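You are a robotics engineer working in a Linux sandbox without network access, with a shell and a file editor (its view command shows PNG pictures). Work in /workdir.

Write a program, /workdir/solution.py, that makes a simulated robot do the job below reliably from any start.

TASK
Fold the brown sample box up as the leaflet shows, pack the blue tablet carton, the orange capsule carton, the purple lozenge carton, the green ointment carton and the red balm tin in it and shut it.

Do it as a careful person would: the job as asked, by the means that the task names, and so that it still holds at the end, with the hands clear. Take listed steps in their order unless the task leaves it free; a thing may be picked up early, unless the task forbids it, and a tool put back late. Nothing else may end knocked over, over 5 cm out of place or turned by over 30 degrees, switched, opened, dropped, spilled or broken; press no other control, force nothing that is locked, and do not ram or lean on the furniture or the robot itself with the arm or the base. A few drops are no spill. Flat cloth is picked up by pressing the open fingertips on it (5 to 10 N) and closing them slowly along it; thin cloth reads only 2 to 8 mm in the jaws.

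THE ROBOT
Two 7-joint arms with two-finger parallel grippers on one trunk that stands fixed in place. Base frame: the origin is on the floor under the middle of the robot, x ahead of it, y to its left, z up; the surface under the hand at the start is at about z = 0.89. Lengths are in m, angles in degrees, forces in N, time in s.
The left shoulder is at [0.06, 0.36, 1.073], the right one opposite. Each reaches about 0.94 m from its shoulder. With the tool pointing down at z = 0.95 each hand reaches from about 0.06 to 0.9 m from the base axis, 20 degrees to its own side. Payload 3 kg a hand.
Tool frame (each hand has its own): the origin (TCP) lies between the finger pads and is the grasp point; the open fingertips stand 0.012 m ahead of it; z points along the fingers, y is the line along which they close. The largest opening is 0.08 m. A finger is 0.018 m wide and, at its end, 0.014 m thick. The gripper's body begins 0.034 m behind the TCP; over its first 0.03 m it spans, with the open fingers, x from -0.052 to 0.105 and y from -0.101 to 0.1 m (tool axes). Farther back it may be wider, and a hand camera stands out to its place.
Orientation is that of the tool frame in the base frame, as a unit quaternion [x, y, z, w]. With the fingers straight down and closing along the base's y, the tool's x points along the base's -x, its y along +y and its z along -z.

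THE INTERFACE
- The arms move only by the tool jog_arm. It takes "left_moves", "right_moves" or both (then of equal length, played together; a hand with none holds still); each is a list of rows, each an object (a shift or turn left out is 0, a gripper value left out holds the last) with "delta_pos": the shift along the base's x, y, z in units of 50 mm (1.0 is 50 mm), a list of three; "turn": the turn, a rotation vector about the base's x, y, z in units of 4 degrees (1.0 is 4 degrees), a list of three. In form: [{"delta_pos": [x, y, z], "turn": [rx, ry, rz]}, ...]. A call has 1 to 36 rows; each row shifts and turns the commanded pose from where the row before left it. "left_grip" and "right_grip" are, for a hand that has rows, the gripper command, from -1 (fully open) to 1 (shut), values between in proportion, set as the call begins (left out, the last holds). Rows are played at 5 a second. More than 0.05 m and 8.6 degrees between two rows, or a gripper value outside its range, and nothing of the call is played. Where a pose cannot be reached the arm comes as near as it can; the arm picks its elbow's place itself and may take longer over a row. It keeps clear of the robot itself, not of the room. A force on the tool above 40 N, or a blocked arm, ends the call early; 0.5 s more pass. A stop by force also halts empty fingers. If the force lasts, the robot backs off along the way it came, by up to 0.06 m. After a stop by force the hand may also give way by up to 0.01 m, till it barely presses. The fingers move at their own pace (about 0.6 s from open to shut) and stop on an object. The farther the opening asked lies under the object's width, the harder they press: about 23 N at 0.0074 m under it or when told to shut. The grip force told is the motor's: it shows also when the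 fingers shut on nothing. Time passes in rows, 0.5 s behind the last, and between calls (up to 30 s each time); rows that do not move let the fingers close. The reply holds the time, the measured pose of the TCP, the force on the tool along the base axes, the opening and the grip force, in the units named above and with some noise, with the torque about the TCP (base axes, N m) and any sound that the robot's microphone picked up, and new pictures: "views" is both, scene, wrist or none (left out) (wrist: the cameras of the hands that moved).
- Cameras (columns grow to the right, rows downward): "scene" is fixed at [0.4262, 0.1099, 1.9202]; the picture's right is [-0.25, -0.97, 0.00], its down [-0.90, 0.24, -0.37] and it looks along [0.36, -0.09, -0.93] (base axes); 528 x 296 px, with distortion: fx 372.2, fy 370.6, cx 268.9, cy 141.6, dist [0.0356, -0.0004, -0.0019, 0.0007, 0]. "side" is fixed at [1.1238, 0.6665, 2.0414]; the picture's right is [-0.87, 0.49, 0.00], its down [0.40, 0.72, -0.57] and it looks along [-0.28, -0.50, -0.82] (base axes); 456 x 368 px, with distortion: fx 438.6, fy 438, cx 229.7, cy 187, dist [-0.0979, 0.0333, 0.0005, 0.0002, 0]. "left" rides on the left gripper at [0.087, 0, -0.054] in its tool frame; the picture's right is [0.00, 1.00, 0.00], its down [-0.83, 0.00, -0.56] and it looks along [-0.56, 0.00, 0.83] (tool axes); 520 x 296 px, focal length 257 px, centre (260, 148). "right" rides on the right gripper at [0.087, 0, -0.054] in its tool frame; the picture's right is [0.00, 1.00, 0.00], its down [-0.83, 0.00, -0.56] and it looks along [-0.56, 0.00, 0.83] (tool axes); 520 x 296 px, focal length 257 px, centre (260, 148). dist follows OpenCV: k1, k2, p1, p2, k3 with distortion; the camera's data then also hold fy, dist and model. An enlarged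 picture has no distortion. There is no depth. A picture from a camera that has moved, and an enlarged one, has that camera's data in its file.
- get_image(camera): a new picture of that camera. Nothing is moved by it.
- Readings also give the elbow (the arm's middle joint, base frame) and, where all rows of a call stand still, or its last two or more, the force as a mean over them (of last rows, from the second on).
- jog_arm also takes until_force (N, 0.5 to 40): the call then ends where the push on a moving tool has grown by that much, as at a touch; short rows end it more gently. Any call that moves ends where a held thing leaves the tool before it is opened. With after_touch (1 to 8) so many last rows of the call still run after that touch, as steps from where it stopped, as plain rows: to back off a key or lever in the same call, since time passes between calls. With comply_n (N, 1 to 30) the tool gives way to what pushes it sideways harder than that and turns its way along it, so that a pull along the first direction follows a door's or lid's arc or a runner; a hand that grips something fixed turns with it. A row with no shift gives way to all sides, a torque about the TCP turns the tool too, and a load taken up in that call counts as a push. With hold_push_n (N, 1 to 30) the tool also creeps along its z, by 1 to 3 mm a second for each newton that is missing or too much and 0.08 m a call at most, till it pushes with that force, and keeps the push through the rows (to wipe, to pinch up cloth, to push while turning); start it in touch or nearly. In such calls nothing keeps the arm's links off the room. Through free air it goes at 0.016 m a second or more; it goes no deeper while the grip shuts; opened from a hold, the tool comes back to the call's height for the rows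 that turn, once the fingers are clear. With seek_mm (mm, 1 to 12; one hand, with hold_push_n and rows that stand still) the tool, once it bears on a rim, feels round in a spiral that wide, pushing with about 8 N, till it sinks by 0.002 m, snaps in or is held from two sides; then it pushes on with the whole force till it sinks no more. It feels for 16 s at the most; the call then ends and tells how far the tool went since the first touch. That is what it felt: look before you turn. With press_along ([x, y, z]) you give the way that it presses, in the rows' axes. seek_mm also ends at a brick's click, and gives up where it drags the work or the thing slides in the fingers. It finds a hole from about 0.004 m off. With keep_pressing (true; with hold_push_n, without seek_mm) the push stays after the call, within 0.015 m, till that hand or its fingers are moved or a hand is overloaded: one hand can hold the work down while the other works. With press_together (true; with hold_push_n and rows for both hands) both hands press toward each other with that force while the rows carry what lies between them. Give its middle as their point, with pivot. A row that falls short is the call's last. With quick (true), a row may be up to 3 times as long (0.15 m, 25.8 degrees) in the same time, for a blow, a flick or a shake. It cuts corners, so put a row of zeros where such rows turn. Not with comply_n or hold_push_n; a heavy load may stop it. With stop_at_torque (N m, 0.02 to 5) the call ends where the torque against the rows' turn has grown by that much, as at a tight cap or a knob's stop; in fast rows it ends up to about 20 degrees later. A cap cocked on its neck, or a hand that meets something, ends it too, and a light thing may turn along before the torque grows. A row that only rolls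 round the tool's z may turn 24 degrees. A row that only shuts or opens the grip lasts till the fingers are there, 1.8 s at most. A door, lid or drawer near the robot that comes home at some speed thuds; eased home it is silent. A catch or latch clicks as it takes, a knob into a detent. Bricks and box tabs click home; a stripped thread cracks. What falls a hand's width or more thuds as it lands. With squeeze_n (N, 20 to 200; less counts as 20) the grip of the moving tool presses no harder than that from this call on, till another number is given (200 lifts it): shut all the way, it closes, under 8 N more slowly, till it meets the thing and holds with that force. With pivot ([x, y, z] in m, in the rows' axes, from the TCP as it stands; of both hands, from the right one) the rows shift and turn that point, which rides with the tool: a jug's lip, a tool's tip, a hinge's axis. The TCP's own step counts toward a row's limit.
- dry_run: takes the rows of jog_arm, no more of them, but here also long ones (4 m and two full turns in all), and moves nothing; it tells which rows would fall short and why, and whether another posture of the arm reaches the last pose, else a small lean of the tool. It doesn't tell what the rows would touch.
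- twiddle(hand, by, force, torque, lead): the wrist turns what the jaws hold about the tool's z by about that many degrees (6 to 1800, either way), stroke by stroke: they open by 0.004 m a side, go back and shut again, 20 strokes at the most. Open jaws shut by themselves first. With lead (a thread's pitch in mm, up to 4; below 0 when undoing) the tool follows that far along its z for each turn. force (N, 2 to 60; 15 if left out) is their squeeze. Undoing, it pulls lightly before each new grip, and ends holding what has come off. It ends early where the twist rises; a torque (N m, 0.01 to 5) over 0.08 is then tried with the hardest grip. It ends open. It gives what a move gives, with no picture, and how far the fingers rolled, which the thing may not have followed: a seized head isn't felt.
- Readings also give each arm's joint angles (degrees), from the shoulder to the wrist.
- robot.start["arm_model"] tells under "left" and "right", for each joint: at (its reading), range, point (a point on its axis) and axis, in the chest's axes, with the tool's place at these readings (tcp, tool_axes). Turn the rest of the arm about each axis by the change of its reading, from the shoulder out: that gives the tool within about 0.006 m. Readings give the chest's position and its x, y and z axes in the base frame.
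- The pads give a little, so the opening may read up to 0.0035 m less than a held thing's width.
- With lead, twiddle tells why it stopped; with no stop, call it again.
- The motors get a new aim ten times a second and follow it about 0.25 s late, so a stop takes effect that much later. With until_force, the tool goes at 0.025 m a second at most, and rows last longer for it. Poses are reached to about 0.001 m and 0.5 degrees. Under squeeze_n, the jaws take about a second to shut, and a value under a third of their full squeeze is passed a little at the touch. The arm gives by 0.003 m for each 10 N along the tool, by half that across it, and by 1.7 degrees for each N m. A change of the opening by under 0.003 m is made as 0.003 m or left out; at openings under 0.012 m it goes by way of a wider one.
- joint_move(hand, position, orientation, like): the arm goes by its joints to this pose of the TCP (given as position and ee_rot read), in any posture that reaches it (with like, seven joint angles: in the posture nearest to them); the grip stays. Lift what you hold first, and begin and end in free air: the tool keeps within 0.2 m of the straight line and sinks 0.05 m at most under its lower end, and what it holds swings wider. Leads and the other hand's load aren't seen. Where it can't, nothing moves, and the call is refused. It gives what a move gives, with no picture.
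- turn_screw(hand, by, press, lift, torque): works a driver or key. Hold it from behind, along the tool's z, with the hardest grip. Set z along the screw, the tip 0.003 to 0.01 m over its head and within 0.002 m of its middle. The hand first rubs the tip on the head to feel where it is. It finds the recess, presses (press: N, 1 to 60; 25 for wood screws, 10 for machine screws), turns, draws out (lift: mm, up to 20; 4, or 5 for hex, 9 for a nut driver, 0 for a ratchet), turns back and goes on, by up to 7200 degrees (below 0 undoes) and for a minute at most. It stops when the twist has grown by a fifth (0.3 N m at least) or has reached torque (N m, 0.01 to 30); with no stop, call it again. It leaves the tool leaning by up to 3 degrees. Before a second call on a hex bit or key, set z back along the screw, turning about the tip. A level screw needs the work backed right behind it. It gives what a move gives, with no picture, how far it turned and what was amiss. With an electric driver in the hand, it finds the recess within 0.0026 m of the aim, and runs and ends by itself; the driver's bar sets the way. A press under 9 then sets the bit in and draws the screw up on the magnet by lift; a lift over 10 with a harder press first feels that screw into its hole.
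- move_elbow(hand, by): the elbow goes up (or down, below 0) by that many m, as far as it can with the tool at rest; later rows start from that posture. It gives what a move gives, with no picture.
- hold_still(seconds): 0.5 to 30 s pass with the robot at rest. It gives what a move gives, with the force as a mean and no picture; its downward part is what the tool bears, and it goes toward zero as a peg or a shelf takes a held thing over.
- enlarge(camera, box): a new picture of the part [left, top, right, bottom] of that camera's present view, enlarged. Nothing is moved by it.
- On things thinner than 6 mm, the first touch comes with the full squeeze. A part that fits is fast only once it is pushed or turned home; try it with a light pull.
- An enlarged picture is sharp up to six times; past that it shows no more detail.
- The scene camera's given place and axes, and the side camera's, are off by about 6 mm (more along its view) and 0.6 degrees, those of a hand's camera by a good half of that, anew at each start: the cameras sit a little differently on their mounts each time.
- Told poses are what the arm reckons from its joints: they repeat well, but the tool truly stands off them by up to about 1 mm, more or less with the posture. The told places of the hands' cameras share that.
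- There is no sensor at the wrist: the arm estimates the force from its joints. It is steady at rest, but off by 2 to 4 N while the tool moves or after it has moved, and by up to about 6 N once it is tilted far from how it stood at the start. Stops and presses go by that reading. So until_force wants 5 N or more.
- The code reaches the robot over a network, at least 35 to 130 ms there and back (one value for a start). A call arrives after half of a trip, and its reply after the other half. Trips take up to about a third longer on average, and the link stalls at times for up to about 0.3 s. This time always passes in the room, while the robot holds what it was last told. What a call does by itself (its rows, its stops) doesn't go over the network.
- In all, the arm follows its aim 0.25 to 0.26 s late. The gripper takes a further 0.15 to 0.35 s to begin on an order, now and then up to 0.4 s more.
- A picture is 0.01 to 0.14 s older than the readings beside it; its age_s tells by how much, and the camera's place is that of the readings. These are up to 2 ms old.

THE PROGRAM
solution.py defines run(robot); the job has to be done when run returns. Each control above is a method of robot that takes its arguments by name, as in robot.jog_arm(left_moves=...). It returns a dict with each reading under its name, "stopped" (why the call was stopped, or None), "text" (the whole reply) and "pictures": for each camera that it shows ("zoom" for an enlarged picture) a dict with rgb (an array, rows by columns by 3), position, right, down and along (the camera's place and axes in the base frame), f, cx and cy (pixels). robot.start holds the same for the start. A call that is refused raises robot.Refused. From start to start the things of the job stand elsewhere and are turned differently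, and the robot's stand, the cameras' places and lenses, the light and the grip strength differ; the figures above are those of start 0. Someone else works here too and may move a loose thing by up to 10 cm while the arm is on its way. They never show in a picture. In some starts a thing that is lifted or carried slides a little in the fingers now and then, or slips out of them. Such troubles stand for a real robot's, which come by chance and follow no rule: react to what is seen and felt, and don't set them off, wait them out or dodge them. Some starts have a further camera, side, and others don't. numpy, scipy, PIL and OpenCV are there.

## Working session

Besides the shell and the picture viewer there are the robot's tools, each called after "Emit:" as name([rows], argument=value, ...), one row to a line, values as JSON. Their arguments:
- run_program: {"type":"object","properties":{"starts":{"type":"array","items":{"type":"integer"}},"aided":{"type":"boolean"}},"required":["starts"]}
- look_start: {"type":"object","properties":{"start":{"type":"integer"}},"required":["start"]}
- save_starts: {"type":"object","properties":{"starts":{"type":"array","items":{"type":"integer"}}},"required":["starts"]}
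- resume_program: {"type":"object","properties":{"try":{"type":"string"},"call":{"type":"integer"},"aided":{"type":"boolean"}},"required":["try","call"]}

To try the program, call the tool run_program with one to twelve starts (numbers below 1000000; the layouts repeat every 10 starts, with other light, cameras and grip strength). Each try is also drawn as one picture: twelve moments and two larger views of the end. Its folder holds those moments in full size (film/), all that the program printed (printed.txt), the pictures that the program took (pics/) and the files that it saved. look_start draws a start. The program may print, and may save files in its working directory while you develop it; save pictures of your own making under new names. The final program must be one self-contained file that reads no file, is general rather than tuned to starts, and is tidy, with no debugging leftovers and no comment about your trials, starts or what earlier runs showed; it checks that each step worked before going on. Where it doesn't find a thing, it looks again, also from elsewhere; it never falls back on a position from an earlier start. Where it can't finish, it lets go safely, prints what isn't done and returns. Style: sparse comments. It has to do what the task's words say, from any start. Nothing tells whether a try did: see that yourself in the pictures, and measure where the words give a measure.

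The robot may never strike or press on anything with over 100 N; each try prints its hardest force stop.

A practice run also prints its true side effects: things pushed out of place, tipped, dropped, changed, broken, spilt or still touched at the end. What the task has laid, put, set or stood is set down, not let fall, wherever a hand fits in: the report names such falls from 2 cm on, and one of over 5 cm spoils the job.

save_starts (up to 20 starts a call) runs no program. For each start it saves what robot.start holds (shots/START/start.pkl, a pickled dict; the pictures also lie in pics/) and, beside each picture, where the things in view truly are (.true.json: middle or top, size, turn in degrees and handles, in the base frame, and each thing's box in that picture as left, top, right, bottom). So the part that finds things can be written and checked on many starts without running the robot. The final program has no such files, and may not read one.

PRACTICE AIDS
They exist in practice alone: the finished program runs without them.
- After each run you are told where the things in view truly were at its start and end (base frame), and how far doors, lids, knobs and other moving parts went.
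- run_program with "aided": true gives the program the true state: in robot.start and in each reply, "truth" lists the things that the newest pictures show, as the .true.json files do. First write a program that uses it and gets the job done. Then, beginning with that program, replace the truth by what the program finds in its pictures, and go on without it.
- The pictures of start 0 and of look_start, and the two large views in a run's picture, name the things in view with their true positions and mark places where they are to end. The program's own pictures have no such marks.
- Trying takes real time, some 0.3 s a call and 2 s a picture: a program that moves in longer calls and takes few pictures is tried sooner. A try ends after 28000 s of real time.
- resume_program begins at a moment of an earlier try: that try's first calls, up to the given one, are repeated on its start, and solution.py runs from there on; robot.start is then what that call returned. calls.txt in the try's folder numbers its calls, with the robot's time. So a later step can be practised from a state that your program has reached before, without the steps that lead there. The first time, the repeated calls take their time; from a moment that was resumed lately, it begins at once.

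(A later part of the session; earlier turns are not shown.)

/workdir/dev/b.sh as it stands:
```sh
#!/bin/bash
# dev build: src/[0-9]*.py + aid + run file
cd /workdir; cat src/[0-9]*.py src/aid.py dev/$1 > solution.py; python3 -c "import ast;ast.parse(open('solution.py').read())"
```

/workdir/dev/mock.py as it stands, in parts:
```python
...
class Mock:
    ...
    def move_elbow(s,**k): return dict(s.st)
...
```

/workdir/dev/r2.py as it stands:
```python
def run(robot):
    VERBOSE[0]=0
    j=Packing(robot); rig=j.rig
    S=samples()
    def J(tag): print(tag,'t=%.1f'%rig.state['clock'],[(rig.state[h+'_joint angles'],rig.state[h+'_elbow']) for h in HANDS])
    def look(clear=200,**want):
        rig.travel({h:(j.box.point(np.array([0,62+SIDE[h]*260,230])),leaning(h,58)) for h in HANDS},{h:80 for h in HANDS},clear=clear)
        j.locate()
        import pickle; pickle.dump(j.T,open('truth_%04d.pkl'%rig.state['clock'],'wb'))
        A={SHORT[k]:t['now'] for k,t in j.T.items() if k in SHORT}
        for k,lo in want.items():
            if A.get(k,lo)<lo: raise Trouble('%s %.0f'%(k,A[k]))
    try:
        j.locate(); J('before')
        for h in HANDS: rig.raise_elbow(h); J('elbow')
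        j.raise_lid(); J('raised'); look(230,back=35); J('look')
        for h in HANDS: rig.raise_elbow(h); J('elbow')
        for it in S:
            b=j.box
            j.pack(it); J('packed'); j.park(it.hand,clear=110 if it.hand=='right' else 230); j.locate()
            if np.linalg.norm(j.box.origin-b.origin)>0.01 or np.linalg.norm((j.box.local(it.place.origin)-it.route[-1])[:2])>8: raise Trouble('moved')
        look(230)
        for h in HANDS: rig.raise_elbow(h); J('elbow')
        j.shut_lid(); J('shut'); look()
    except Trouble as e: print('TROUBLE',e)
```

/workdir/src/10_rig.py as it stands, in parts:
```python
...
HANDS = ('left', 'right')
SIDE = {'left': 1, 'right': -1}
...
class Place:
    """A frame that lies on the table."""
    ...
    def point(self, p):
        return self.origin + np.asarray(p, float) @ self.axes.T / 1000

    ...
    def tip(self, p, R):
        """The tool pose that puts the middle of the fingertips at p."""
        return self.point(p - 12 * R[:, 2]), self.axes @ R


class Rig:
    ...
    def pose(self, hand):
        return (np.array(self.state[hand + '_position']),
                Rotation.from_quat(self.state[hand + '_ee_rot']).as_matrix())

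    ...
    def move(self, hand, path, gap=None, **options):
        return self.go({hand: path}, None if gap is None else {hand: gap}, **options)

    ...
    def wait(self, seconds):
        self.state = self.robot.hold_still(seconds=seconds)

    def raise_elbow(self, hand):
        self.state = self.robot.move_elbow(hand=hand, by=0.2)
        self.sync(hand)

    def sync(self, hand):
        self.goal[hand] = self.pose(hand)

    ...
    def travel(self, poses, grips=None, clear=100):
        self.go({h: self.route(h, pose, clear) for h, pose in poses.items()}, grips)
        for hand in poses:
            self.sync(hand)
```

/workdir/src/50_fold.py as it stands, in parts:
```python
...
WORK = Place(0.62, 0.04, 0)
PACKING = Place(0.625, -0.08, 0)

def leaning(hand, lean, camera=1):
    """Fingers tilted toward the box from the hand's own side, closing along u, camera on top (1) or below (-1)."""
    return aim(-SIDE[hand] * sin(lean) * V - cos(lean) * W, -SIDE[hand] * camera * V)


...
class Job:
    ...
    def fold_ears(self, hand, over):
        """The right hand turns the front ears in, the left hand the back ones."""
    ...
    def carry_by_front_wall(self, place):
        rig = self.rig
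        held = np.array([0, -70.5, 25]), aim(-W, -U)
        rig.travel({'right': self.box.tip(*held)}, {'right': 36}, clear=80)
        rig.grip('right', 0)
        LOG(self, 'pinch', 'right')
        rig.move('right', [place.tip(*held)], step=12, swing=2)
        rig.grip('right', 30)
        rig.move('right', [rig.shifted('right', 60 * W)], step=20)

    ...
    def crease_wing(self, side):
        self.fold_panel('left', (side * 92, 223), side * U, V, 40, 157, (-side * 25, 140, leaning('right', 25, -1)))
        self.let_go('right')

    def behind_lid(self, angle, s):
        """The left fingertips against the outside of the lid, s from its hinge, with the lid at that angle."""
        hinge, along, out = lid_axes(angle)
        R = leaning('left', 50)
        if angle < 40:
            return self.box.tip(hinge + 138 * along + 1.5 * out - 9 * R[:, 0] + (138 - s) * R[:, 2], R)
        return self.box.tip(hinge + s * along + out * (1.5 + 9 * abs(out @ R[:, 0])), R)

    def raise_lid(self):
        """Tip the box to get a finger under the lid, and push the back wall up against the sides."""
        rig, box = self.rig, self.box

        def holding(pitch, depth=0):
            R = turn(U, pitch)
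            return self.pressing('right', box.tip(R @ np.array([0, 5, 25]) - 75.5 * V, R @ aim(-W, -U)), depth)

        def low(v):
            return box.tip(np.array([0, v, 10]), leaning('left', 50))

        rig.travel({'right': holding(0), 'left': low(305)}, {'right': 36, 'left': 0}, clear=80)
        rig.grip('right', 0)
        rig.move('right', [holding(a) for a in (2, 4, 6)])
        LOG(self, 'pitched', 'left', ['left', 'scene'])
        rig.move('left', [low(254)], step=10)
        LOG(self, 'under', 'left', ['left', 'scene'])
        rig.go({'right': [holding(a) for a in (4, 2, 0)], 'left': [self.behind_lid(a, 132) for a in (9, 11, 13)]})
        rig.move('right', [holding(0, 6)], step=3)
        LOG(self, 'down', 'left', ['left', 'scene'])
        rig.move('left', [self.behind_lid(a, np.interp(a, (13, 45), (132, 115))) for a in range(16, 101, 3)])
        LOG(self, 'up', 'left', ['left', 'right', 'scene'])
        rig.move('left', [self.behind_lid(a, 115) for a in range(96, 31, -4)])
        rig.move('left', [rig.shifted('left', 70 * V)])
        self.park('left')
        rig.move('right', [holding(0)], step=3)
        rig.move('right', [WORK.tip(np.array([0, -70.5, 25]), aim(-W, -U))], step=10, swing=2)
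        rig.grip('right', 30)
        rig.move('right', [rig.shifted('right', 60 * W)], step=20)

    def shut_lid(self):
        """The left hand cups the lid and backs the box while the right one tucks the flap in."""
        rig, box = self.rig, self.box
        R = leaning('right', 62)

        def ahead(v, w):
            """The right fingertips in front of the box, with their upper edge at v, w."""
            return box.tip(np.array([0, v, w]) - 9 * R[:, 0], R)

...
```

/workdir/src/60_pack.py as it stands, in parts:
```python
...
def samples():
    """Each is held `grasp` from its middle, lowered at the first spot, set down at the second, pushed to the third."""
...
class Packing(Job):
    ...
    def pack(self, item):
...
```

```bash
cd /workdir; cat > /tmp/a.py <<'E'
import sys; sys.path.insert(0,'dev'); from mock import *; from kin import *
exec(''.join(open(f'src/{f}.py').read() for f in('10_rig','50_fold','60_pack')))
np.set_printoptions(suppress=True,precision=3,linewidth=200)
LOG=lambda *a,**k:None
r=Mock(); j=Packing(r); j.box=Place(0.6154,-0.0878,-2.7)
look=lambda:j.rig.travel({h:(j.box.point(np.array([0,62+SIDE[h]*260,230])),leaning(h,58)) for h in HANDS},clear=230)
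def follow(h,q,tr,every=0):
    for k,(hh,p,R,o) in enumerate(t for t in tr if t[0]==h):
        q,e=ik(h,p,R,q)
        if every and k%every==0: P=fk(h,q)[2]; print(k,q.round(0),P[3],P[4],round(e*1000,1))
    return q
look()
for h in HANDS: print(h,follow(h,M[h]['at'],r.trace).round(0))
q0=follow('right',M['right']['at'],r.trace)
r.trace=[]; j.raise_lid()
follow('right',[51.7,6.4,-63.4,116.3,61.9,86.1,57.9],r.trace,10); print()
follow('right',q0,r.trace,10)
E
python3 /tmp/a.py
```

```text
left [  0.   6.  -4. 113.  60.  78.  63.]
right [ -4.   3.  -5. 116.  58.  82.  60.]
0 [ 51.   7. -63. 115.  63.  87.  58.] [ 0.166 -0.346  1.381] [ 0.532 -0.436  1.269] 0.1
10 [ 63.   7. -58. 120.  40.  60.  28.] [ 0.16  -0.316  1.381] [ 0.525 -0.293  1.236] 0.0
20 [ 68.  23. -50. 117.  23.  50.   7.] [ 0.184 -0.225  1.343] [ 0.524 -0.165  1.156] 0.0
30 [ 66.  26. -48. 118.  26.  48.   5.] [ 0.192 -0.215  1.334] [ 0.524 -0.163  1.13 ] 0.0
40 [ 67.  29. -46. 111.  27.  51.   9.] [ 0.193 -0.195  1.321] [ 0.528 -0.111  1.134] 0.1
50 [ 69.  32. -44. 102.  26.  57.  15.] [ 0.193 -0.178  1.31 ] [ 0.535 -0.053  1.164] 0.0

0 [ -4.   3.  -5. 116.  58.  82.  60.] [ 0.16  -0.375  1.383] [ 0.53  -0.438  1.267] 0.0
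10 [  5.   4.   2. 121.  33.  56.  33.] [ 0.163 -0.347  1.383] [ 0.523 -0.299  1.233] 0.0
20 [ 14.  15.   6. 118.  -2.  47.  24.] [ 0.215 -0.311  1.356] [ 0.53  -0.19   1.156] 0.0
30 [ 15.  18.   6. 119.  -2.  44.  24.] [ 0.226 -0.308  1.349] [ 0.53  -0.191  1.13 ] 0.0
40 [ 18.  21.   7. 112.  -4.  47.  29.] [ 0.238 -0.29   1.338] [ 0.538 -0.14   1.134] 0.1
50 [ 23.  24.   9. 103.  -5.  53.  33.] [ 0.244 -0.27   1.327] [ 0.546 -0.079  1.164] 0.0
```

```bash
cd /workdir; python3 - <<'E'
s=open('src/50_fold.py').read()
a=s.index("    def behind_lid"); b=s.index("    def shut_lid")
t=s[a:b]
t=t.replace("return self.box.tip(hinge + 138","return self.box.tip(AT * U + hinge + 138").replace("return self.box.tip(hinge + s","return self.box.tip(AT * U + hinge + s")
t=t.replace("np.array([0, 5, 25])","np.array([AT, 5, 25])").replace("np.array([0, v, 10])","np.array([AT, v, 10])").replace("np.array([0, -70.5, 25])","np.array([AT, -70.5, 25])")
s=s[:a]+t+s[b:]
s=s.replace("PACKING = ","AT = -45\nPACKING = ")
open('src/50_fold.py','w').write(s)
s=open('src/10_rig.py').read()
s=s.replace("""    def raise_elbow(self, hand):
        self.state = self.robot.move_elbow(hand=hand, by=0.2)
        self.sync(hand)
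""","""    def straighten(self, hand):
        \"\"\"The elbow drifts as the wrist turns; bring it back without changing the tool's pose.\"\"\"
        if abs(self.state[hand + '_joint angles'][0]) > 20:
            self.state = self.robot.joint_move(hand=hand, position=self.state[hand + '_position'],
                                               orientation=self.state[hand + '_ee_rot'], like=[0, 5, -5, 114, 59, 80, 61])
            self.sync(hand)
""")
open('src/10_rig.py','w').write(s)
E
cat > dev/posture.py <<'E'
import sys; sys.path.insert(0,'dev'); from mock import *; from kin import *
exec(''.join(open(f'src/{f}.py').read() for f in('10_rig','50_fold','60_pack')))
np.set_printoptions(suppress=True,precision=3,linewidth=200)
LOG=lambda *a,**k:None
print0=print
r=Mock(); j=Packing(r); j.box=Place(0.67,-0.01,0); j.locate=lambda:setattr(j,'box',WORK if j.rig.goal['right'][0][2]>1.1 else j.box)
things=lambda r:{'brown sample box':{'centre':[0,0,0]}}
look=lambda:j.rig.travel({h:(j.box.point(np.array([0,62+SIDE[h]*260,230])),leaning(h,58)) for h in HANDS},clear=230)
P={'blue':(0.614,-0.298,-106,4),'oran':(0.686,-0.318,-106,4),'purp':(0.74,0.52,0,0),'gree':(0.74,0.43,0,0),'red ':(0.758,-0.338,-90,4)}
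def find(it): p=P[it.name[:4]]; it.place=Place(*p[:3]); it.level=p[3]
j.find=find
def lock(): pass
j.lock_tabs=lock
def stage(name,f,box=None):
    global print
    if box: j.box=box
    look(); r.trace=[]; print=lambda *a,**k:None; f(); print=print0
    out={}
    for h in HANDS:
        q=np.array([0,5,-5,114,59,80,61.]); Q=[];E=[]
        for hh,p,R,o in r.trace:
            if hh==h: q,e=ik(h,p,R,q); Q.append(q);E.append(e)
        if Q: Q=np.array(Q); out[h]=Q; print('%-8s %-5s'%(name,h),Q.min(0).round(0),Q.max(0).round(0),'err %.1f'%(max(E)*1000))
    return out
if __name__=='__main__':
    stage('sides',j.fold_sides); stage('earsL',lambda:j.fold_ears('left',144),WORK); stage('earsR',lambda:j.fold_ears('right',144))
    stage('front',j.roll_front_wall); stage('seat',j.seat_tabs); stage('flap',j.crease_flap,PACKING); stage('wing-',lambda:j.crease_wing(-1)); stage('wing+',lambda:j.crease_wing(1))
    stage('raise',j.raise_lid)
    for it in samples(): stage(it.name[:6],lambda:j.pack(it),WORK)
    stage('shut',j.shut_lid)
E
python3 dev/posture.py
```

```text
sides    left  [ -4.  15.  -8.  63.  -7.  39. -94.] [ 32.  49.  10. 104.  58.  87.  62.] err 0.2
sides    right [  0. -11.  -6.  92. -10.  32. -97.] [ 26.  34.  16. 129.  61.  77.  73.] err 0.2
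earsL    left  [  -7.   -4.  -18.   91.  -10.   39. -197.] [ 39.  35.  26. 135.  55.  90.  71.] err 0.2
earsL    right [  6.   5.  -0. 115.  59.  47.  54.] [ 11.  24.   4. 120.  65.  70.  66.] err 0.1
earsR    left  [ -7.   8. -11. 108.  54.  54.  48.] [  5.  22.  -1. 121.  61.  90.  58.] err 0.0
earsR    right [   6.    1.  -16.   80.  -17.   41. -186.] [ 42.  42.  33. 127.  64.  70.  77.] err 0.2
front    left  [  -7.   -1.  -11.  108.   27.   30. -100.] [ 17.  10.  16. 134.  55.  90.  57.] err 0.0
front    right [ 6.  2. -0. 86. -3. 40. 23.] [ 25.  32.  11. 135.  77.  70.  66.] err 0.2
seat     right [  6.   5.  -0. 100.  -6.  49. -56.] [ 21.  26.  11. 115.  64.  70.  66.] err 0.2
flap     left  [   0.    6.   -5.  103.  -17.   43. -163.] [ 15.  29.  11. 114.  60.  79.  63.] err 0.2
flap     right [ -2.  -2.  -7. 104. -75.   7. -81.] [ 52.  34.  14. 131.  59.  82.  61.] err 0.1
wing-    left  [  0.  -3.  -5. 114.  -6.  32. -68.] [ 15.  17.  11. 135.  60.  79.  63.] err 0.2
wing-    right [ -2.   6.  -7.  95.  21.  35. -77.] [ 20.  38.  14. 114.  59.  82.  61.] err 0.2
wing+    left  [  0.   6.  -5.  86.  -9.  34. -70.] [ 16.  38.   7. 114.  60.  79.  63.] err 0.2
wing+    right [ -2.   5.  -7. 106.  24.  30. -78.] [ 21.  31.  16. 118.  59.  82.  61.] err 0.2
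raise    left  [ -4.  -8. -10. 114.  28.  47.  43.] [ 19.  17.  10. 128.  69.  79.  74.] err 0.2
raise    right [ -2.   3.  -7. 111.  -4.  39.  16.] [ 24.  21.   9. 126.  59.  82.  61.] err 0.1
blue t   right [  6.   4.  -0.  88.  -9.  41. -68.] [ 29.  38.  13. 125.  64.  70.  66.] err 0.1
orange   right [  4.   5.  -1.  76.  -8.  46. -70.] [ 29.  44.  11. 115.  64.  70.  66.] err 0.2
purple   left  [ -15.    9.  -11.   51.   -7.   50. -193.] [ 36.  54.   8. 108.  55.  90.  57.] err 0.2
green    left  [  -9.    9.  -11.   51.   -6.   46. -186.] [ 37.  54.   7. 108.  55.  90.  57.] err 0.2
red ba   right [  1.   5.  -1.  83.  -6.  54. -88.] [ 25.  37.   8. 115.  64.  70.  66.] err 0.2
shut     left  [ -7.   9. -11. 108.  20.  41. -40.] [ 23.  19.   5. 120.  59.  90.  57.] err 0.2
shut     right [  6.   5.  -0. 114.  64.  54.  48.] [ 13.  25.   8. 118.  82.  70.  66.] err 0.1
```

```bash
cd /workdir; sed -i "s/rig.raise_elbow(h); J('elbow')/rig.straighten(h); J('elbow')/" dev/r2.py; sed -i "s/j.pack(it); J('packed'); j.park(it.hand,clear=110 if it.hand=='right' else 230); j.locate()/j.pack(it); J('packed'); look(230 if it.hand=='left' else 130)/" dev/r2.py; dev/b.sh r2.py
```

```text
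(no output)
```

Emit:
resume_program(try="047_start33", call=339, aided=true)

```text
start 33: the program ran to its end; ended at 707 s after 29 calls; force stops 0; side effects: none; picture: runs/049_start33/film.png
truly, at the start (base frame, m): brown sample box middle [0.645, -0.008, 0.891], turned -19.0 degrees; blue tablet carton middle [0.614, -0.298, 0.903], turned -106.0 degrees; brown sample box inside top [0.646, -0.006, 0.893], turned -19.0 degrees; orange capsule carton middle [0.686, -0.318, 0.903], turned -106.0 degrees; purple lozenge carton middle [0.925, 0.254, 0.903], turned -158.0 degrees; green ointment carton middle [0.957, 0.175, 0.904], turned -158.0 degrees; red balm tin middle [0.758, -0.338, 0.903], turned -106.0 degrees; brown sample box left back ear middle [0.563, 0.123, 0.891], turned to 0.0 degrees (shut 90.0, open 0.0); brown sample box left side middle [0.531, 0.031, 0.891], turned to 0.0 degrees (shut 90.0, open 0.0); brown sample box left lid wing middle [0.603, 0.211, 0.891], turned to 0.0 degrees (shut 90.0, open 0.0); brown sample box back wall middle [0.677, 0.085, 0.891], turned to -0.0 degrees (shut 90.0, open 0.0); steel sample tray middle [0.686, -0.318, 0.896], turned -106.0 degrees; brown sample box left front ear middle [0.499, -0.064, 0.891], turned to -0.0 degrees (shut 90.0, open 0.0); brown sample box lid middle [0.706, 0.172, 0.891], turned to -0.0 degrees (shut 90.0, open 0.0); brown sample box inner wall middle [0.597, -0.151, 0.891], turned to -0.0 degrees (shut 90.0, open 0.0); brown sample box wall top middle [0.605, -0.126, 0.891], turned to -0.0 degrees (shut 90.0, open 0.0)
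truly, at the end (base frame, m): brown sample box middle [0.622, 0.042, 0.891], turned 0.0 degrees; blue tablet carton middle [0.614, -0.298, 0.903], turned -106.0 degrees; brown sample box inside top [0.622, 0.043, 0.893], turned 0.0 degrees; orange capsule carton middle [0.686, -0.318, 0.903], turned -106.0 degrees; green ointment carton middle [0.74, 0.43, 0.9], turned -179.0 degrees; red balm tin middle [0.758, -0.338, 0.903], turned -106.0 degrees; brown sample box lid flap middle [0.622, 0.264, 1.022], turned to 51.6 degrees (shut 90.0, open 0.0); brown sample box lid middle [0.622, 0.21, 0.96], turned to 5.1 degrees (shut 90.0, open 0.0); brown sample box right lid wing middle [0.713, 0.201, 0.976], turned to 91.0 degrees (shut 90.0, open 0.0); brown sample box left lid wing middle [0.53, 0.201, 0.976], turned to 92.0 degrees (shut 90.0, open 0.0); brown sample box back wall middle [0.622, 0.136, 0.904], turned to 33.1 degrees (shut 90.0, open 0.0); steel sample tray middle [0.686, -0.318, 0.896], turned -106.0 degrees; brown sample box right back ear middle [0.692, 0.115, 0.915], turned to 85.0 degrees (shut 90.0, open 0.0); brown sample box left back ear middle [0.551, 0.115, 0.915], turned to 85.3 degrees (shut 90.0, open 0.0); brown sample box right side middle [0.719, 0.042, 0.915], turned to 89.2 degrees (shut 90.0, open 0.0); brown sample box left side middle [0.525, 0.042, 0.915], turned to 89.3 degrees (shut 90.0, open 0.0)
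truly, parts that move: brown sample box left back ear turns from 90 (shut) to 0 (open) degrees: 0 at the start, 0 to 89.2 on the way, 85.3 at the end; brown sample box left side turns from 90 (shut) to 0 (open) degrees: 0 at the start, 0 to 89.3 on the way, 89.3 at the end; brown sample box left lid wing turns from 90 (shut) to 0 (open) degrees: 0 at the start, 0 to 92 on the way, 92 at the end; brown sample box back wall turns from 90 (shut) to 0 (open) degrees: -0 at the start, -1 to 85.5 on the way, 33.1 at the end; brown sample box left front ear turns from 90 (shut) to 0 (open) degrees: -0 at the start, -0 to -0 on the way, -0 at the end; brown sample box lid turns from 90 (shut) to 0 (open) degrees: -0 at the start, -0.1 to 16.3 on the way, 5.1 at the end; brown sample box inner wall turns from 90 (shut) to 0 (open) degrees: -0 at the start, -0 to 91.5 on the way, 90.6 at the end; brown sample box wall top turns from 90 (shut) to 0 (open) degrees: -0 at the start, -0 to 89.3 on the way, 88.5 at the end
BOX [ 0.6154 -0.0878] -2.7 tilt 0 Ns=89.3 Fs=89.1 front=89.4 top=89.2 inner=89.9 flap=51.9 Nw=92.0 Fw=91.1
before t=658.9 [([-76.6, 31.8, 85.1, 115.5, 31.0, 58.0, 79.4], [0.18, 0.509, 1.3379]), ([51.7, 6.4, -63.4, 116.3, 61.9, 86.1, 57.9], [0.1619, -0.3489, 1.383])]
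elbow t=662.5 [([-2.2, 6.9, -1.2, 112.1, 60.4, 77.8, 63.0], [0.1799, 0.3661, 1.377]), ([51.7, 6.3, -63.4, 116.3, 61.8, 86.1, 57.9], [0.162, -0.3498, 1.3828])]
elbow t=664.9 [([-2.2, 6.9, -1.2, 112.1, 60.3, 77.8, 63.0], [0.1799, 0.3661, 1.377]), ([-0.4, 3.0, -9.2, 116.5, 57.9, 82.4, 59.9], [0.158, -0.3739, 1.3839])]
  pitched t=675 | L [-45 305  10] e[0 0 0] F[ 0 -1  0] o0.0 g0 | R [-45 -73  25] e[0 0 0] F[-2  1  2] o9.4 g32 | Ns=89.3 Fs=89.1 NBe=84.6 front=89.5 top=89.1 inner=91.5 flap=51.9 Nw=92.0 
  under t=677 | L [-45 254  10] e[0 0 0] F[0 0 0] o0.0 g0 | R [-45 -73  25] e[0 0 0] F[-1  0  2] o9.4 g32 | Ns=89.3 Fs=89.1 NBe=84.6 front=89.5 top=89.1 inner=91.5 flap=51.9 Nw=92.0 Fw=91.0 
  down t=680 | L [-45 256  30] e[0 0 0] F[ 0  1 -2] o0.0 g0 | R [-44 -71  25] e[2 0 6] F[-1 -4 15] o9.4 g32 | Ns=89.3 Fs=89.1 NBe=84.5 front=89.9 top=89.1 inner=91.5 lid=6.3 flap=51.8 Nw=92.0 Fw=91.0 
  up t=687 | L [-46  59 163] e[-1 -1  0] F[ 1 -1 -1] o0.0 g0 | R [-44 -70  25] e[2 1 6] F[ 0 -4 15] o9.4 g32 | Ns=89.3 NBe=89.2 front=90.3 top=89.3 inner=91.3 back=85.5 lid=16.3 flap=51.6 Nw=92.0 Fw=91.0 
raised t=701.0 [([-5.4, -7.7, -9.2, 121.4, 28.5, 76.3, 66.2], [0.0971, 0.3769, 1.397]), ([23.9, 15.9, 9.3, 110.6, -3.5, 53.5, 34.8], [0.205, -0.2812, 1.3552])]
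BOX [0.6217 0.042 ] -0.0 tilt 0 Ns=89.3 Fs=89.2 NBe=85.3 FBe=85.0 back=33.1 lid=5.1 flap=51.6 Nw=92.0 Fw=91.0
TROUBLE back 33
```

```bash
cd /workdir; grep -n -A28 "def raise_lid" runs/029_start4/solution.py | tail -14; cut -c1-220 runs/029_start4/printed.txt | head; grep -h "^BOX" runs/03[0-7]_start4/printed.txt | cut -c1-200 | head -12
```

```text
431-        rig.move('left', [low(254)], step=10)
432-        LOG(self, 'under', 'left', ['left', 'scene'])
433-        rig.go({'right': [holding(a) for a in (4, 2, 0)], 'left': [self.behind_lid(a, 132) for a in (9, 11, 13)]})
434-        rig.move('right', [holding(0, 6)], step=3)
435-        LOG(self, 'down', 'left', ['left', 'scene'])
436-        rig.move('left', [self.behind_lid(a, np.interp(a, (13, 45), (132, 115))) for a in range(16, 101, 3)])
437-        LOG(self, 'up', 'left', ['left', 'right', 'scene'])
438-        SHOT(self, 'l1', 'side', P=(0, 60, 60))
439-        rig.wait(5)
440-        rig.move('left', [self.behind_lid(a, 115) for a in range(96, 39, -4)])
441-        rig.move('left', [rig.shifted('left', 70 * V)])
442-        rig.move('right', [holding(0)], step=3)
443-        rig.grip('right', 30)
444-        rig.move('right', [rig.shifted('right', 60 * W)], step=20)
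BOX [ 0.6203 -0.083 ] -0.0 tilt 0 Ns=88.7 Fs=88.7 NFe=89.6 NBe=84.4 front=89.5 top=78.7 inner=100.2 flap=53.3 Nw=94.2
  pitched t=499 | L [  1 305  10] e[0 0 0] F[ 0 -2  0] o0.0 g33 | R [  0 -73  26] e[0 0 0] F[1 0 1] o9.1 g46 | Ns=88.7 Fs=88.7 front=89.6 top=79.5 inner=100.9 flap=53.3 Nw=94.2 Fw=94.7 
  under t=501 | L [  0 254  10] e[0 0 0] F[0 1 1] o0.0 g34 | R [  0 -73  26] e[0 0 0] F[0 0 1] o9.1 g45 | Ns=88.7 Fs=88.7 front=89.6 top=79.5 inner=101.0 flap=53.3 Nw=94.2 Fw=94.7 
   ! jog_arm heard: click, click
  down t=504 | L [  0 256  30] e[0 0 0] F[-1  2 -2] o0.0 g33 | R [  0 -71  25] e[1 0 6] F[ 0 -3 10] o9.2 g45 | Ns=88.8 Fs=88.8 front=90.1 top=79.8 inner=100.6 lid=6.2 flap=53.2 Nw=94.2 Fw=94.7 heard: click, click
  up t=510 | L [  0  61 162] e[0 1 0] F[-1  2  1] o0.0 g33 | R [  0 -70  25] e[1 0 6] F[-2 -2 15] o9.2 g45 | Ns=88.8 Fs=88.8 front=90.3 top=80.1 inner=100.4 lid=17.8 flap=53.0 Nw=94.2 Fw=94.7 
BOX [ 0.6206 -0.0823] -0.3 tilt 0 Ns=88.8 Fs=88.8 front=89.5 top=80.0 inner=99.0 lid=6.5 flap=53.0 Nw=94.2
  pin t=540 | R [  0 -65  57] e[ 1  0 10] F[-1  0 21] o0.0 g33 | L [  0 276  96] e[0 0 0] F[-1  0  0] o0.0 g34 | Ns=88.8 Fs=88.8 NFe=89.6 front=89.5 top=80.1 inner=98.9 lid=6.5 flap=53.0 Nw=94.2 
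  124 t=547 | L [  1  27 124] e[1 1 1] F[-2  1  2] o0.0 g34 | R [  0 -65  57] e[1 0 9] F[ 0  0 21] o0.0 g33 | NFe=89.6 front=89.5 top=80.8 inner=98.2 back=90.5 lid=32.8 flap=53.0 Nw=94.2 Fw=94.7 
  142 t=552 | L [ 1 17 98] e[1 0 0] F[0 1 1] o0.0 g33 | R [   0 -132   69] e[0 0 0] F[ 1 -1  2] o0.0 g34 | Fs=88.8 FFe=89.6 front=89.5 top=80.8 inner=98.2 back=56.1 lid=14.4 flap=53.0 Nw=94.2 Fw=94.6 
BOX [ 0.6206 -0.0823] -0.3 tilt 0 Ns=88.8 Fs=88.8 NBe=84.8 front=89.5 top=80.0 inner=99.0 lid=6.5 flap=53.0 Nw=94.2
BOX [ 0.6213 -0.07  ] -0.0 tilt 0 Ns=89.0 Fs=89.0 FFe=89.6 front=89.5 top=80.3 inner=98.7 flap=25.6 Nw=94.1
BOX [ 0.6206 -0.0823] -0.3 tilt 0 Ns=88.8 Fs=88.8 front=89.5 top=80.0 inner=99.0 lid=6.5 flap=53.0 Nw=94.2
BOX [ 0.6222 -0.079 ] -0.1 tilt 0 Ns=89.0 FFe=89.6 front=89.5 top=80.4 inner=98.6 lid=52.4 flap=26.4 Nw=94.1
BOX [ 0.6206 -0.0823] -0.3 tilt 0 Ns=88.8 Fs=88.8 front=89.5 top=80.0 inner=99.0 lid=6.5 flap=53.0 Nw=94.2
BOX [ 0.6206 -0.0823] -0.3 tilt 0 Ns=88.8 Fs=88.8 front=89.5 top=80.0 inner=99.0 lid=6.5 flap=53.0 Nw=94.2
BOX [ 0.6225 -0.101 ] 0.1 tilt 0 Ns=89.0 Fs=89.0 FFe=89.6 front=89.5 top=80.3 inner=98.7 lid=52.0 flap=37.9 Nw=94.1
BOX [ 0.6206 -0.0823] -0.3 tilt 0 Ns=88.8 Fs=88.8 front=89.5 top=80.0 inner=99.0 lid=6.5 flap=53.0 Nw=94.2
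BOX [ 0.6223 -0.0958] -0.3 tilt 0 Ns=89.0 Fs=89.0 FFe=89.6 front=89.5 top=80.3 inner=98.7 lid=52.6 flap=28.2 Nw=93.3
BOX [ 0.6206 -0.0823] -0.3 tilt 0 Ns=88.8 Fs=88.8 front=89.5 top=80.0 inner=99.0 lid=6.5 flap=53.0 Nw=94.2
BOX [ 0.6223 -0.0848] -0.3 tilt 0 Ns=89.7 Fs=89.7 front=89.5 top=80.4 inner=98.7 lid=95.2 flap=84.5 Nw=93.7 Fw=94.2
BOX [0.6184 0.037 ] 0.5 tilt 0 NFe=89.6 NBe=84.5 front=89.6 top=76.2 inner=102.6
```

```bash
cd /workdir; python3 - <<'E'
s=open('src/50_fold.py').read()
s=s.replace("""        rig.move('left', [self.behind_lid(a, 115) for a in range(96, 31, -4)])""","""        rig.wait(7)
        rig.move('left', [self.behind_lid(a, 115) for a in range(96, 39, -4)])""")
open('src/50_fold.py','w').write(s)
E
sed -i 's/back=35/back=30/' dev/r2.py; dev/b.sh r2.py
```

```text
(no output)
```

Emit:
resume_program(try="047_start33", call=339, aided=true)

```text
start 33: the program ran to its end; ended at 1003 s after 229 calls; force stops 0; side effects: none; picture: runs/050_start33/film.png
truly, at the start (base frame, m): brown sample box middle [0.645, -0.008, 0.891], turned -19.0 degrees; blue tablet carton middle [0.614, -0.298, 0.903], turned -106.0 degrees; brown sample box inside top [0.646, -0.006, 0.893], turned -19.0 degrees; orange capsule carton middle [0.686, -0.318, 0.903], turned -106.0 degrees; purple lozenge carton middle [0.925, 0.254, 0.903], turned -158.0 degrees; green ointment carton middle [0.957, 0.175, 0.904], turned -158.0 degrees; red balm tin middle [0.758, -0.338, 0.903], turned -106.0 degrees; brown sample box left back ear middle [0.563, 0.123, 0.891], turned to 0.0 degrees (shut 90.0, open 0.0); brown sample box left side middle [0.531, 0.031, 0.891], turned to 0.0 degrees (shut 90.0, open 0.0); brown sample box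 left lid wing middle [0.603, 0.211, 0.891], turned to 0.0 degrees (shut 90.0, open 0.0); brown sample box back wall middle [0.677, 0.085, 0.891], turned to -0.0 degrees (shut 90.0, open 0.0); steel sample tray middle [0.686, -0.318, 0.896], turned -106.0 degrees; brown sample box left front ear middle [0.499, -0.064, 0.891], turned to -0.0 degrees (shut 90.0, open 0.0); brown sample box lid middle [0.706, 0.172, 0.891], turned to -0.0 degrees (shut 90.0, open 0.0); brown sample box inner wall middle [0.597, -0.151, 0.891], turned to -0.0 degrees (shut 90.0, open 0.0); brown sample box wall top middle [0.605, -0.126, 0.891], turned to -0.0 degrees (shut 90.0, open 0.0)
truly, at the end (base frame, m): brown sample box middle [0.621, 0.039, 0.891], turned 0.0 degrees; brown sample box inside top [0.621, 0.041, 0.893], turned 0.0 degrees; brown sample box wall top middle [0.621, -0.032, 0.939], turned to 88.3 degrees (shut 90.0, open 0.0); brown sample box front wall middle [0.621, -0.035, 0.915], turned to 89.4 degrees (shut 90.0, open 0.0); brown sample box lid flap middle [0.621, -0.024, 0.921], turned to 87.5 degrees (shut 90.0, open 0.0); brown sample box inner wall middle [0.621, -0.028, 0.916], turned to 90.8 degrees (shut 90.0, open 0.0); brown sample box lid middle [0.621, 0.046, 0.939], turned to 92.0 degrees (shut 90.0, open 0.0); steel sample tray middle [0.686, -0.318, 0.896], turned -106.0 degrees; brown sample box left side middle [0.524, 0.04, 0.915], turned to 89.2 degrees (shut 90.0, open 0.0); brown sample box right side middle [0.718, 0.039, 0.915], turned to 89.1 degrees (shut 90.0, open 0.0); brown sample box back wall middle [0.621, 0.114, 0.915], turned to 87.3 degrees (shut 90.0, open 0.0); steel sample tray middle [0.933, 0.236, 0.896], turned -158.0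 degrees; sample box leaflet middle [1.012, -0.198, 1.023], turned -104.0 degrees
truly, parts that move: brown sample box left back ear turns from 90 (shut) to 0 (open) degrees: 0 at the start, 0 to 90.1 on the way, 89.4 at the end; brown sample box left side turns from 90 (shut) to 0 (open) degrees: 0 at the start, 0 to 89.3 on the way, 89.2 at the end; brown sample box left lid wing turns from 90 (shut) to 0 (open) degrees: 0 at the start, 0 to 92 on the way, 91 at the end; brown sample box back wall turns from 90 (shut) to 0 (open) degrees: -0 at the start, -1.1 to 90.5 on the way, 87.3 at the end; brown sample box left front ear turns from 90 (shut) to 0 (open) degrees: -0 at the start, -0 to 89.6 on the way, 89.6 at the end; brown sample box lid turns from 90 (shut) to 0 (open) degrees: -0 at the start, -0.2 to 92 on the way, 92 at the end; brown sample box inner wall turns from 90 (shut) to 0 (open) degrees: -0 at the start, -0 to 91.8 on the way, 90.8 at the end; brown sample box wall top turns from 90 (shut) to 0 (open) degrees: -0 at the start, -0 to 89.2 on the way, 88.3 at the end
 -1] F[-2 -3  4] o49.5 g0 | L [ 1 45 60] e[1 1 1] F[-1  3  0] o72.4 g1 | NBe=89.3 FBe=89.3 front=89.4 top=88.3 inner=90.8 back=86.4 lid=71.0 flap=113.8 Fw=91.0 
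[ 0.4147 -1.8776  1.    ]
  down t=973 | R [  0 -59  58] e[ 0 -1  0] F[-2  0  4] o49.5 g0 | L [ 2 44 55] e[2 1 4] F[-3  3  5] o72.7 g2 | NBe=89.3 FBe=89.3 front=89.4 top=88.3 inner=90.8 back=86.1 lid=75.2 flap=113.9 Fw=91.0 
[ 0.4147 -1.8776  1.    ]
  push 167 t=974 | R [  1 -60  58] e[ 1 -2 -1] F[-2 -2  4] o49.5 g0 | L [ 2 44 53] e[2 1 4] F[-1  3  7] o72.5 g2 | NBe=89.2 FBe=89.2 front=89.4 top=88.3 inner=90.8 back=85.7 lid=78.4 flap=114.3 Fw=90.8 
[ 0.4147 -1.8776  1.    ]
  push 170 t=975 | R [  1 -60  57] e[ 1 -3 -1] F[-2 -3  3] o49.5 g0 | L [ 2 43 52] e[2 1 5] F[-1  4  7] o72.4 g1 | NBe=89.3 FBe=89.3 front=89.4 top=88.3 inner=90.8 back=86.0 lid=80.3 flap=117.1 Fw=90.5 
[ 0.4147 -1.8776  1.    ]
  push 173 t=976 | R [  1 -62  57] e[ 1 -4 -1] F[-3 -4  2] o49.5 g0 | L [ 2 43 50] e[2 1 5] F[-3  5  9] o72.2 g1 | NBe=89.3 FBe=89.3 front=89.4 top=88.3 inner=90.8 back=86.2 lid=82.2 flap=119.6 Fw=90.2 
[ 0.4147 -1.8776  1.    ]
  back t=978 | R [  0 -65  58] e[ 0 -2 -1] F[-3  0  3] o49.4 g0 | L [ 2 43 49] e[2 1 5] F[-2  5  8] o72.3 g0 | NBe=89.3 FBe=89.3 front=89.3 top=88.3 inner=90.8 back=86.3 lid=82.6 flap=107.1 Fw=90.2 
[ 0.411  -0.8776  1.    ]
  back t=979 | R [  0 -68  58] e[0 0 0] F[-4  3  7] o49.5 g0 | L [ 2 43 48] e[2 1 3] F[0 2 4] o72.5 g1 | NBe=89.3 FBe=89.3 front=89.4 top=88.3 inner=90.8 back=86.6 lid=84.1 flap=91.7 Fw=90.2 
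[ 0.411  -0.8776  1.    ]
  back t=980 | R [  0 -73  58] e[0 0 0] F[-3  2  6] o49.5 g0 | L [ 2 43 47] e[2 0 3] F[-1  2  4] o72.5 g1 | NBe=89.3 FBe=89.3 front=89.4 top=88.3 inner=90.8 back=86.7 lid=84.2 flap=91.8 Fw=90.2 
[ 0.4147 -1.8776  1.    ]
  shut t=984 | R [   0 -135   71] e[ 0  0 -1] F[-2  3  2] o49.5 g0 | L [ 1 41 40] e[1 0 1] F[0 1 0] o72.0 g0 | NBe=89.4 FBe=89.4 front=89.4 top=88.3 inner=90.8 back=87.8 lid=91.3 flap=88.3 Fw=90.2 
[ 0.4147 -1.8776  1.    ]
  free t=998 | R [   0 -135   71] e[ 0  0 -1] F[-3  3  3] o49.5 g0 | L [  1  58 134] e[ 1 -1  1] F[-1  0 -2] o80.0 g0 | NBe=89.4 FBe=89.4 front=89.4 top=88.3 inner=90.8 back=87.3 lid=92.0 flap=87.5 Fw=90.2 
[ 0.4147 -1.8776  1.    ]
shut t=997.5 [([19.2, 10.8, 2.0, 112.0, 19.3, 52.1, 10.0], [0.192, 0.3109, 1.368]), ([10.3, 19.5, 1.2, 118.1, 78.0, 61.9, 48.0], [0.2399, -0.3252, 1.343])]
BOX [0.6208 0.0392] -0.2 tilt 0 Ns=89.2 Fs=89.1 front=89.4 top=88.3 inner=90.8 back=87.3 lid=92.0 flap=87.5 Nw=91.0 Fw=90.2
```

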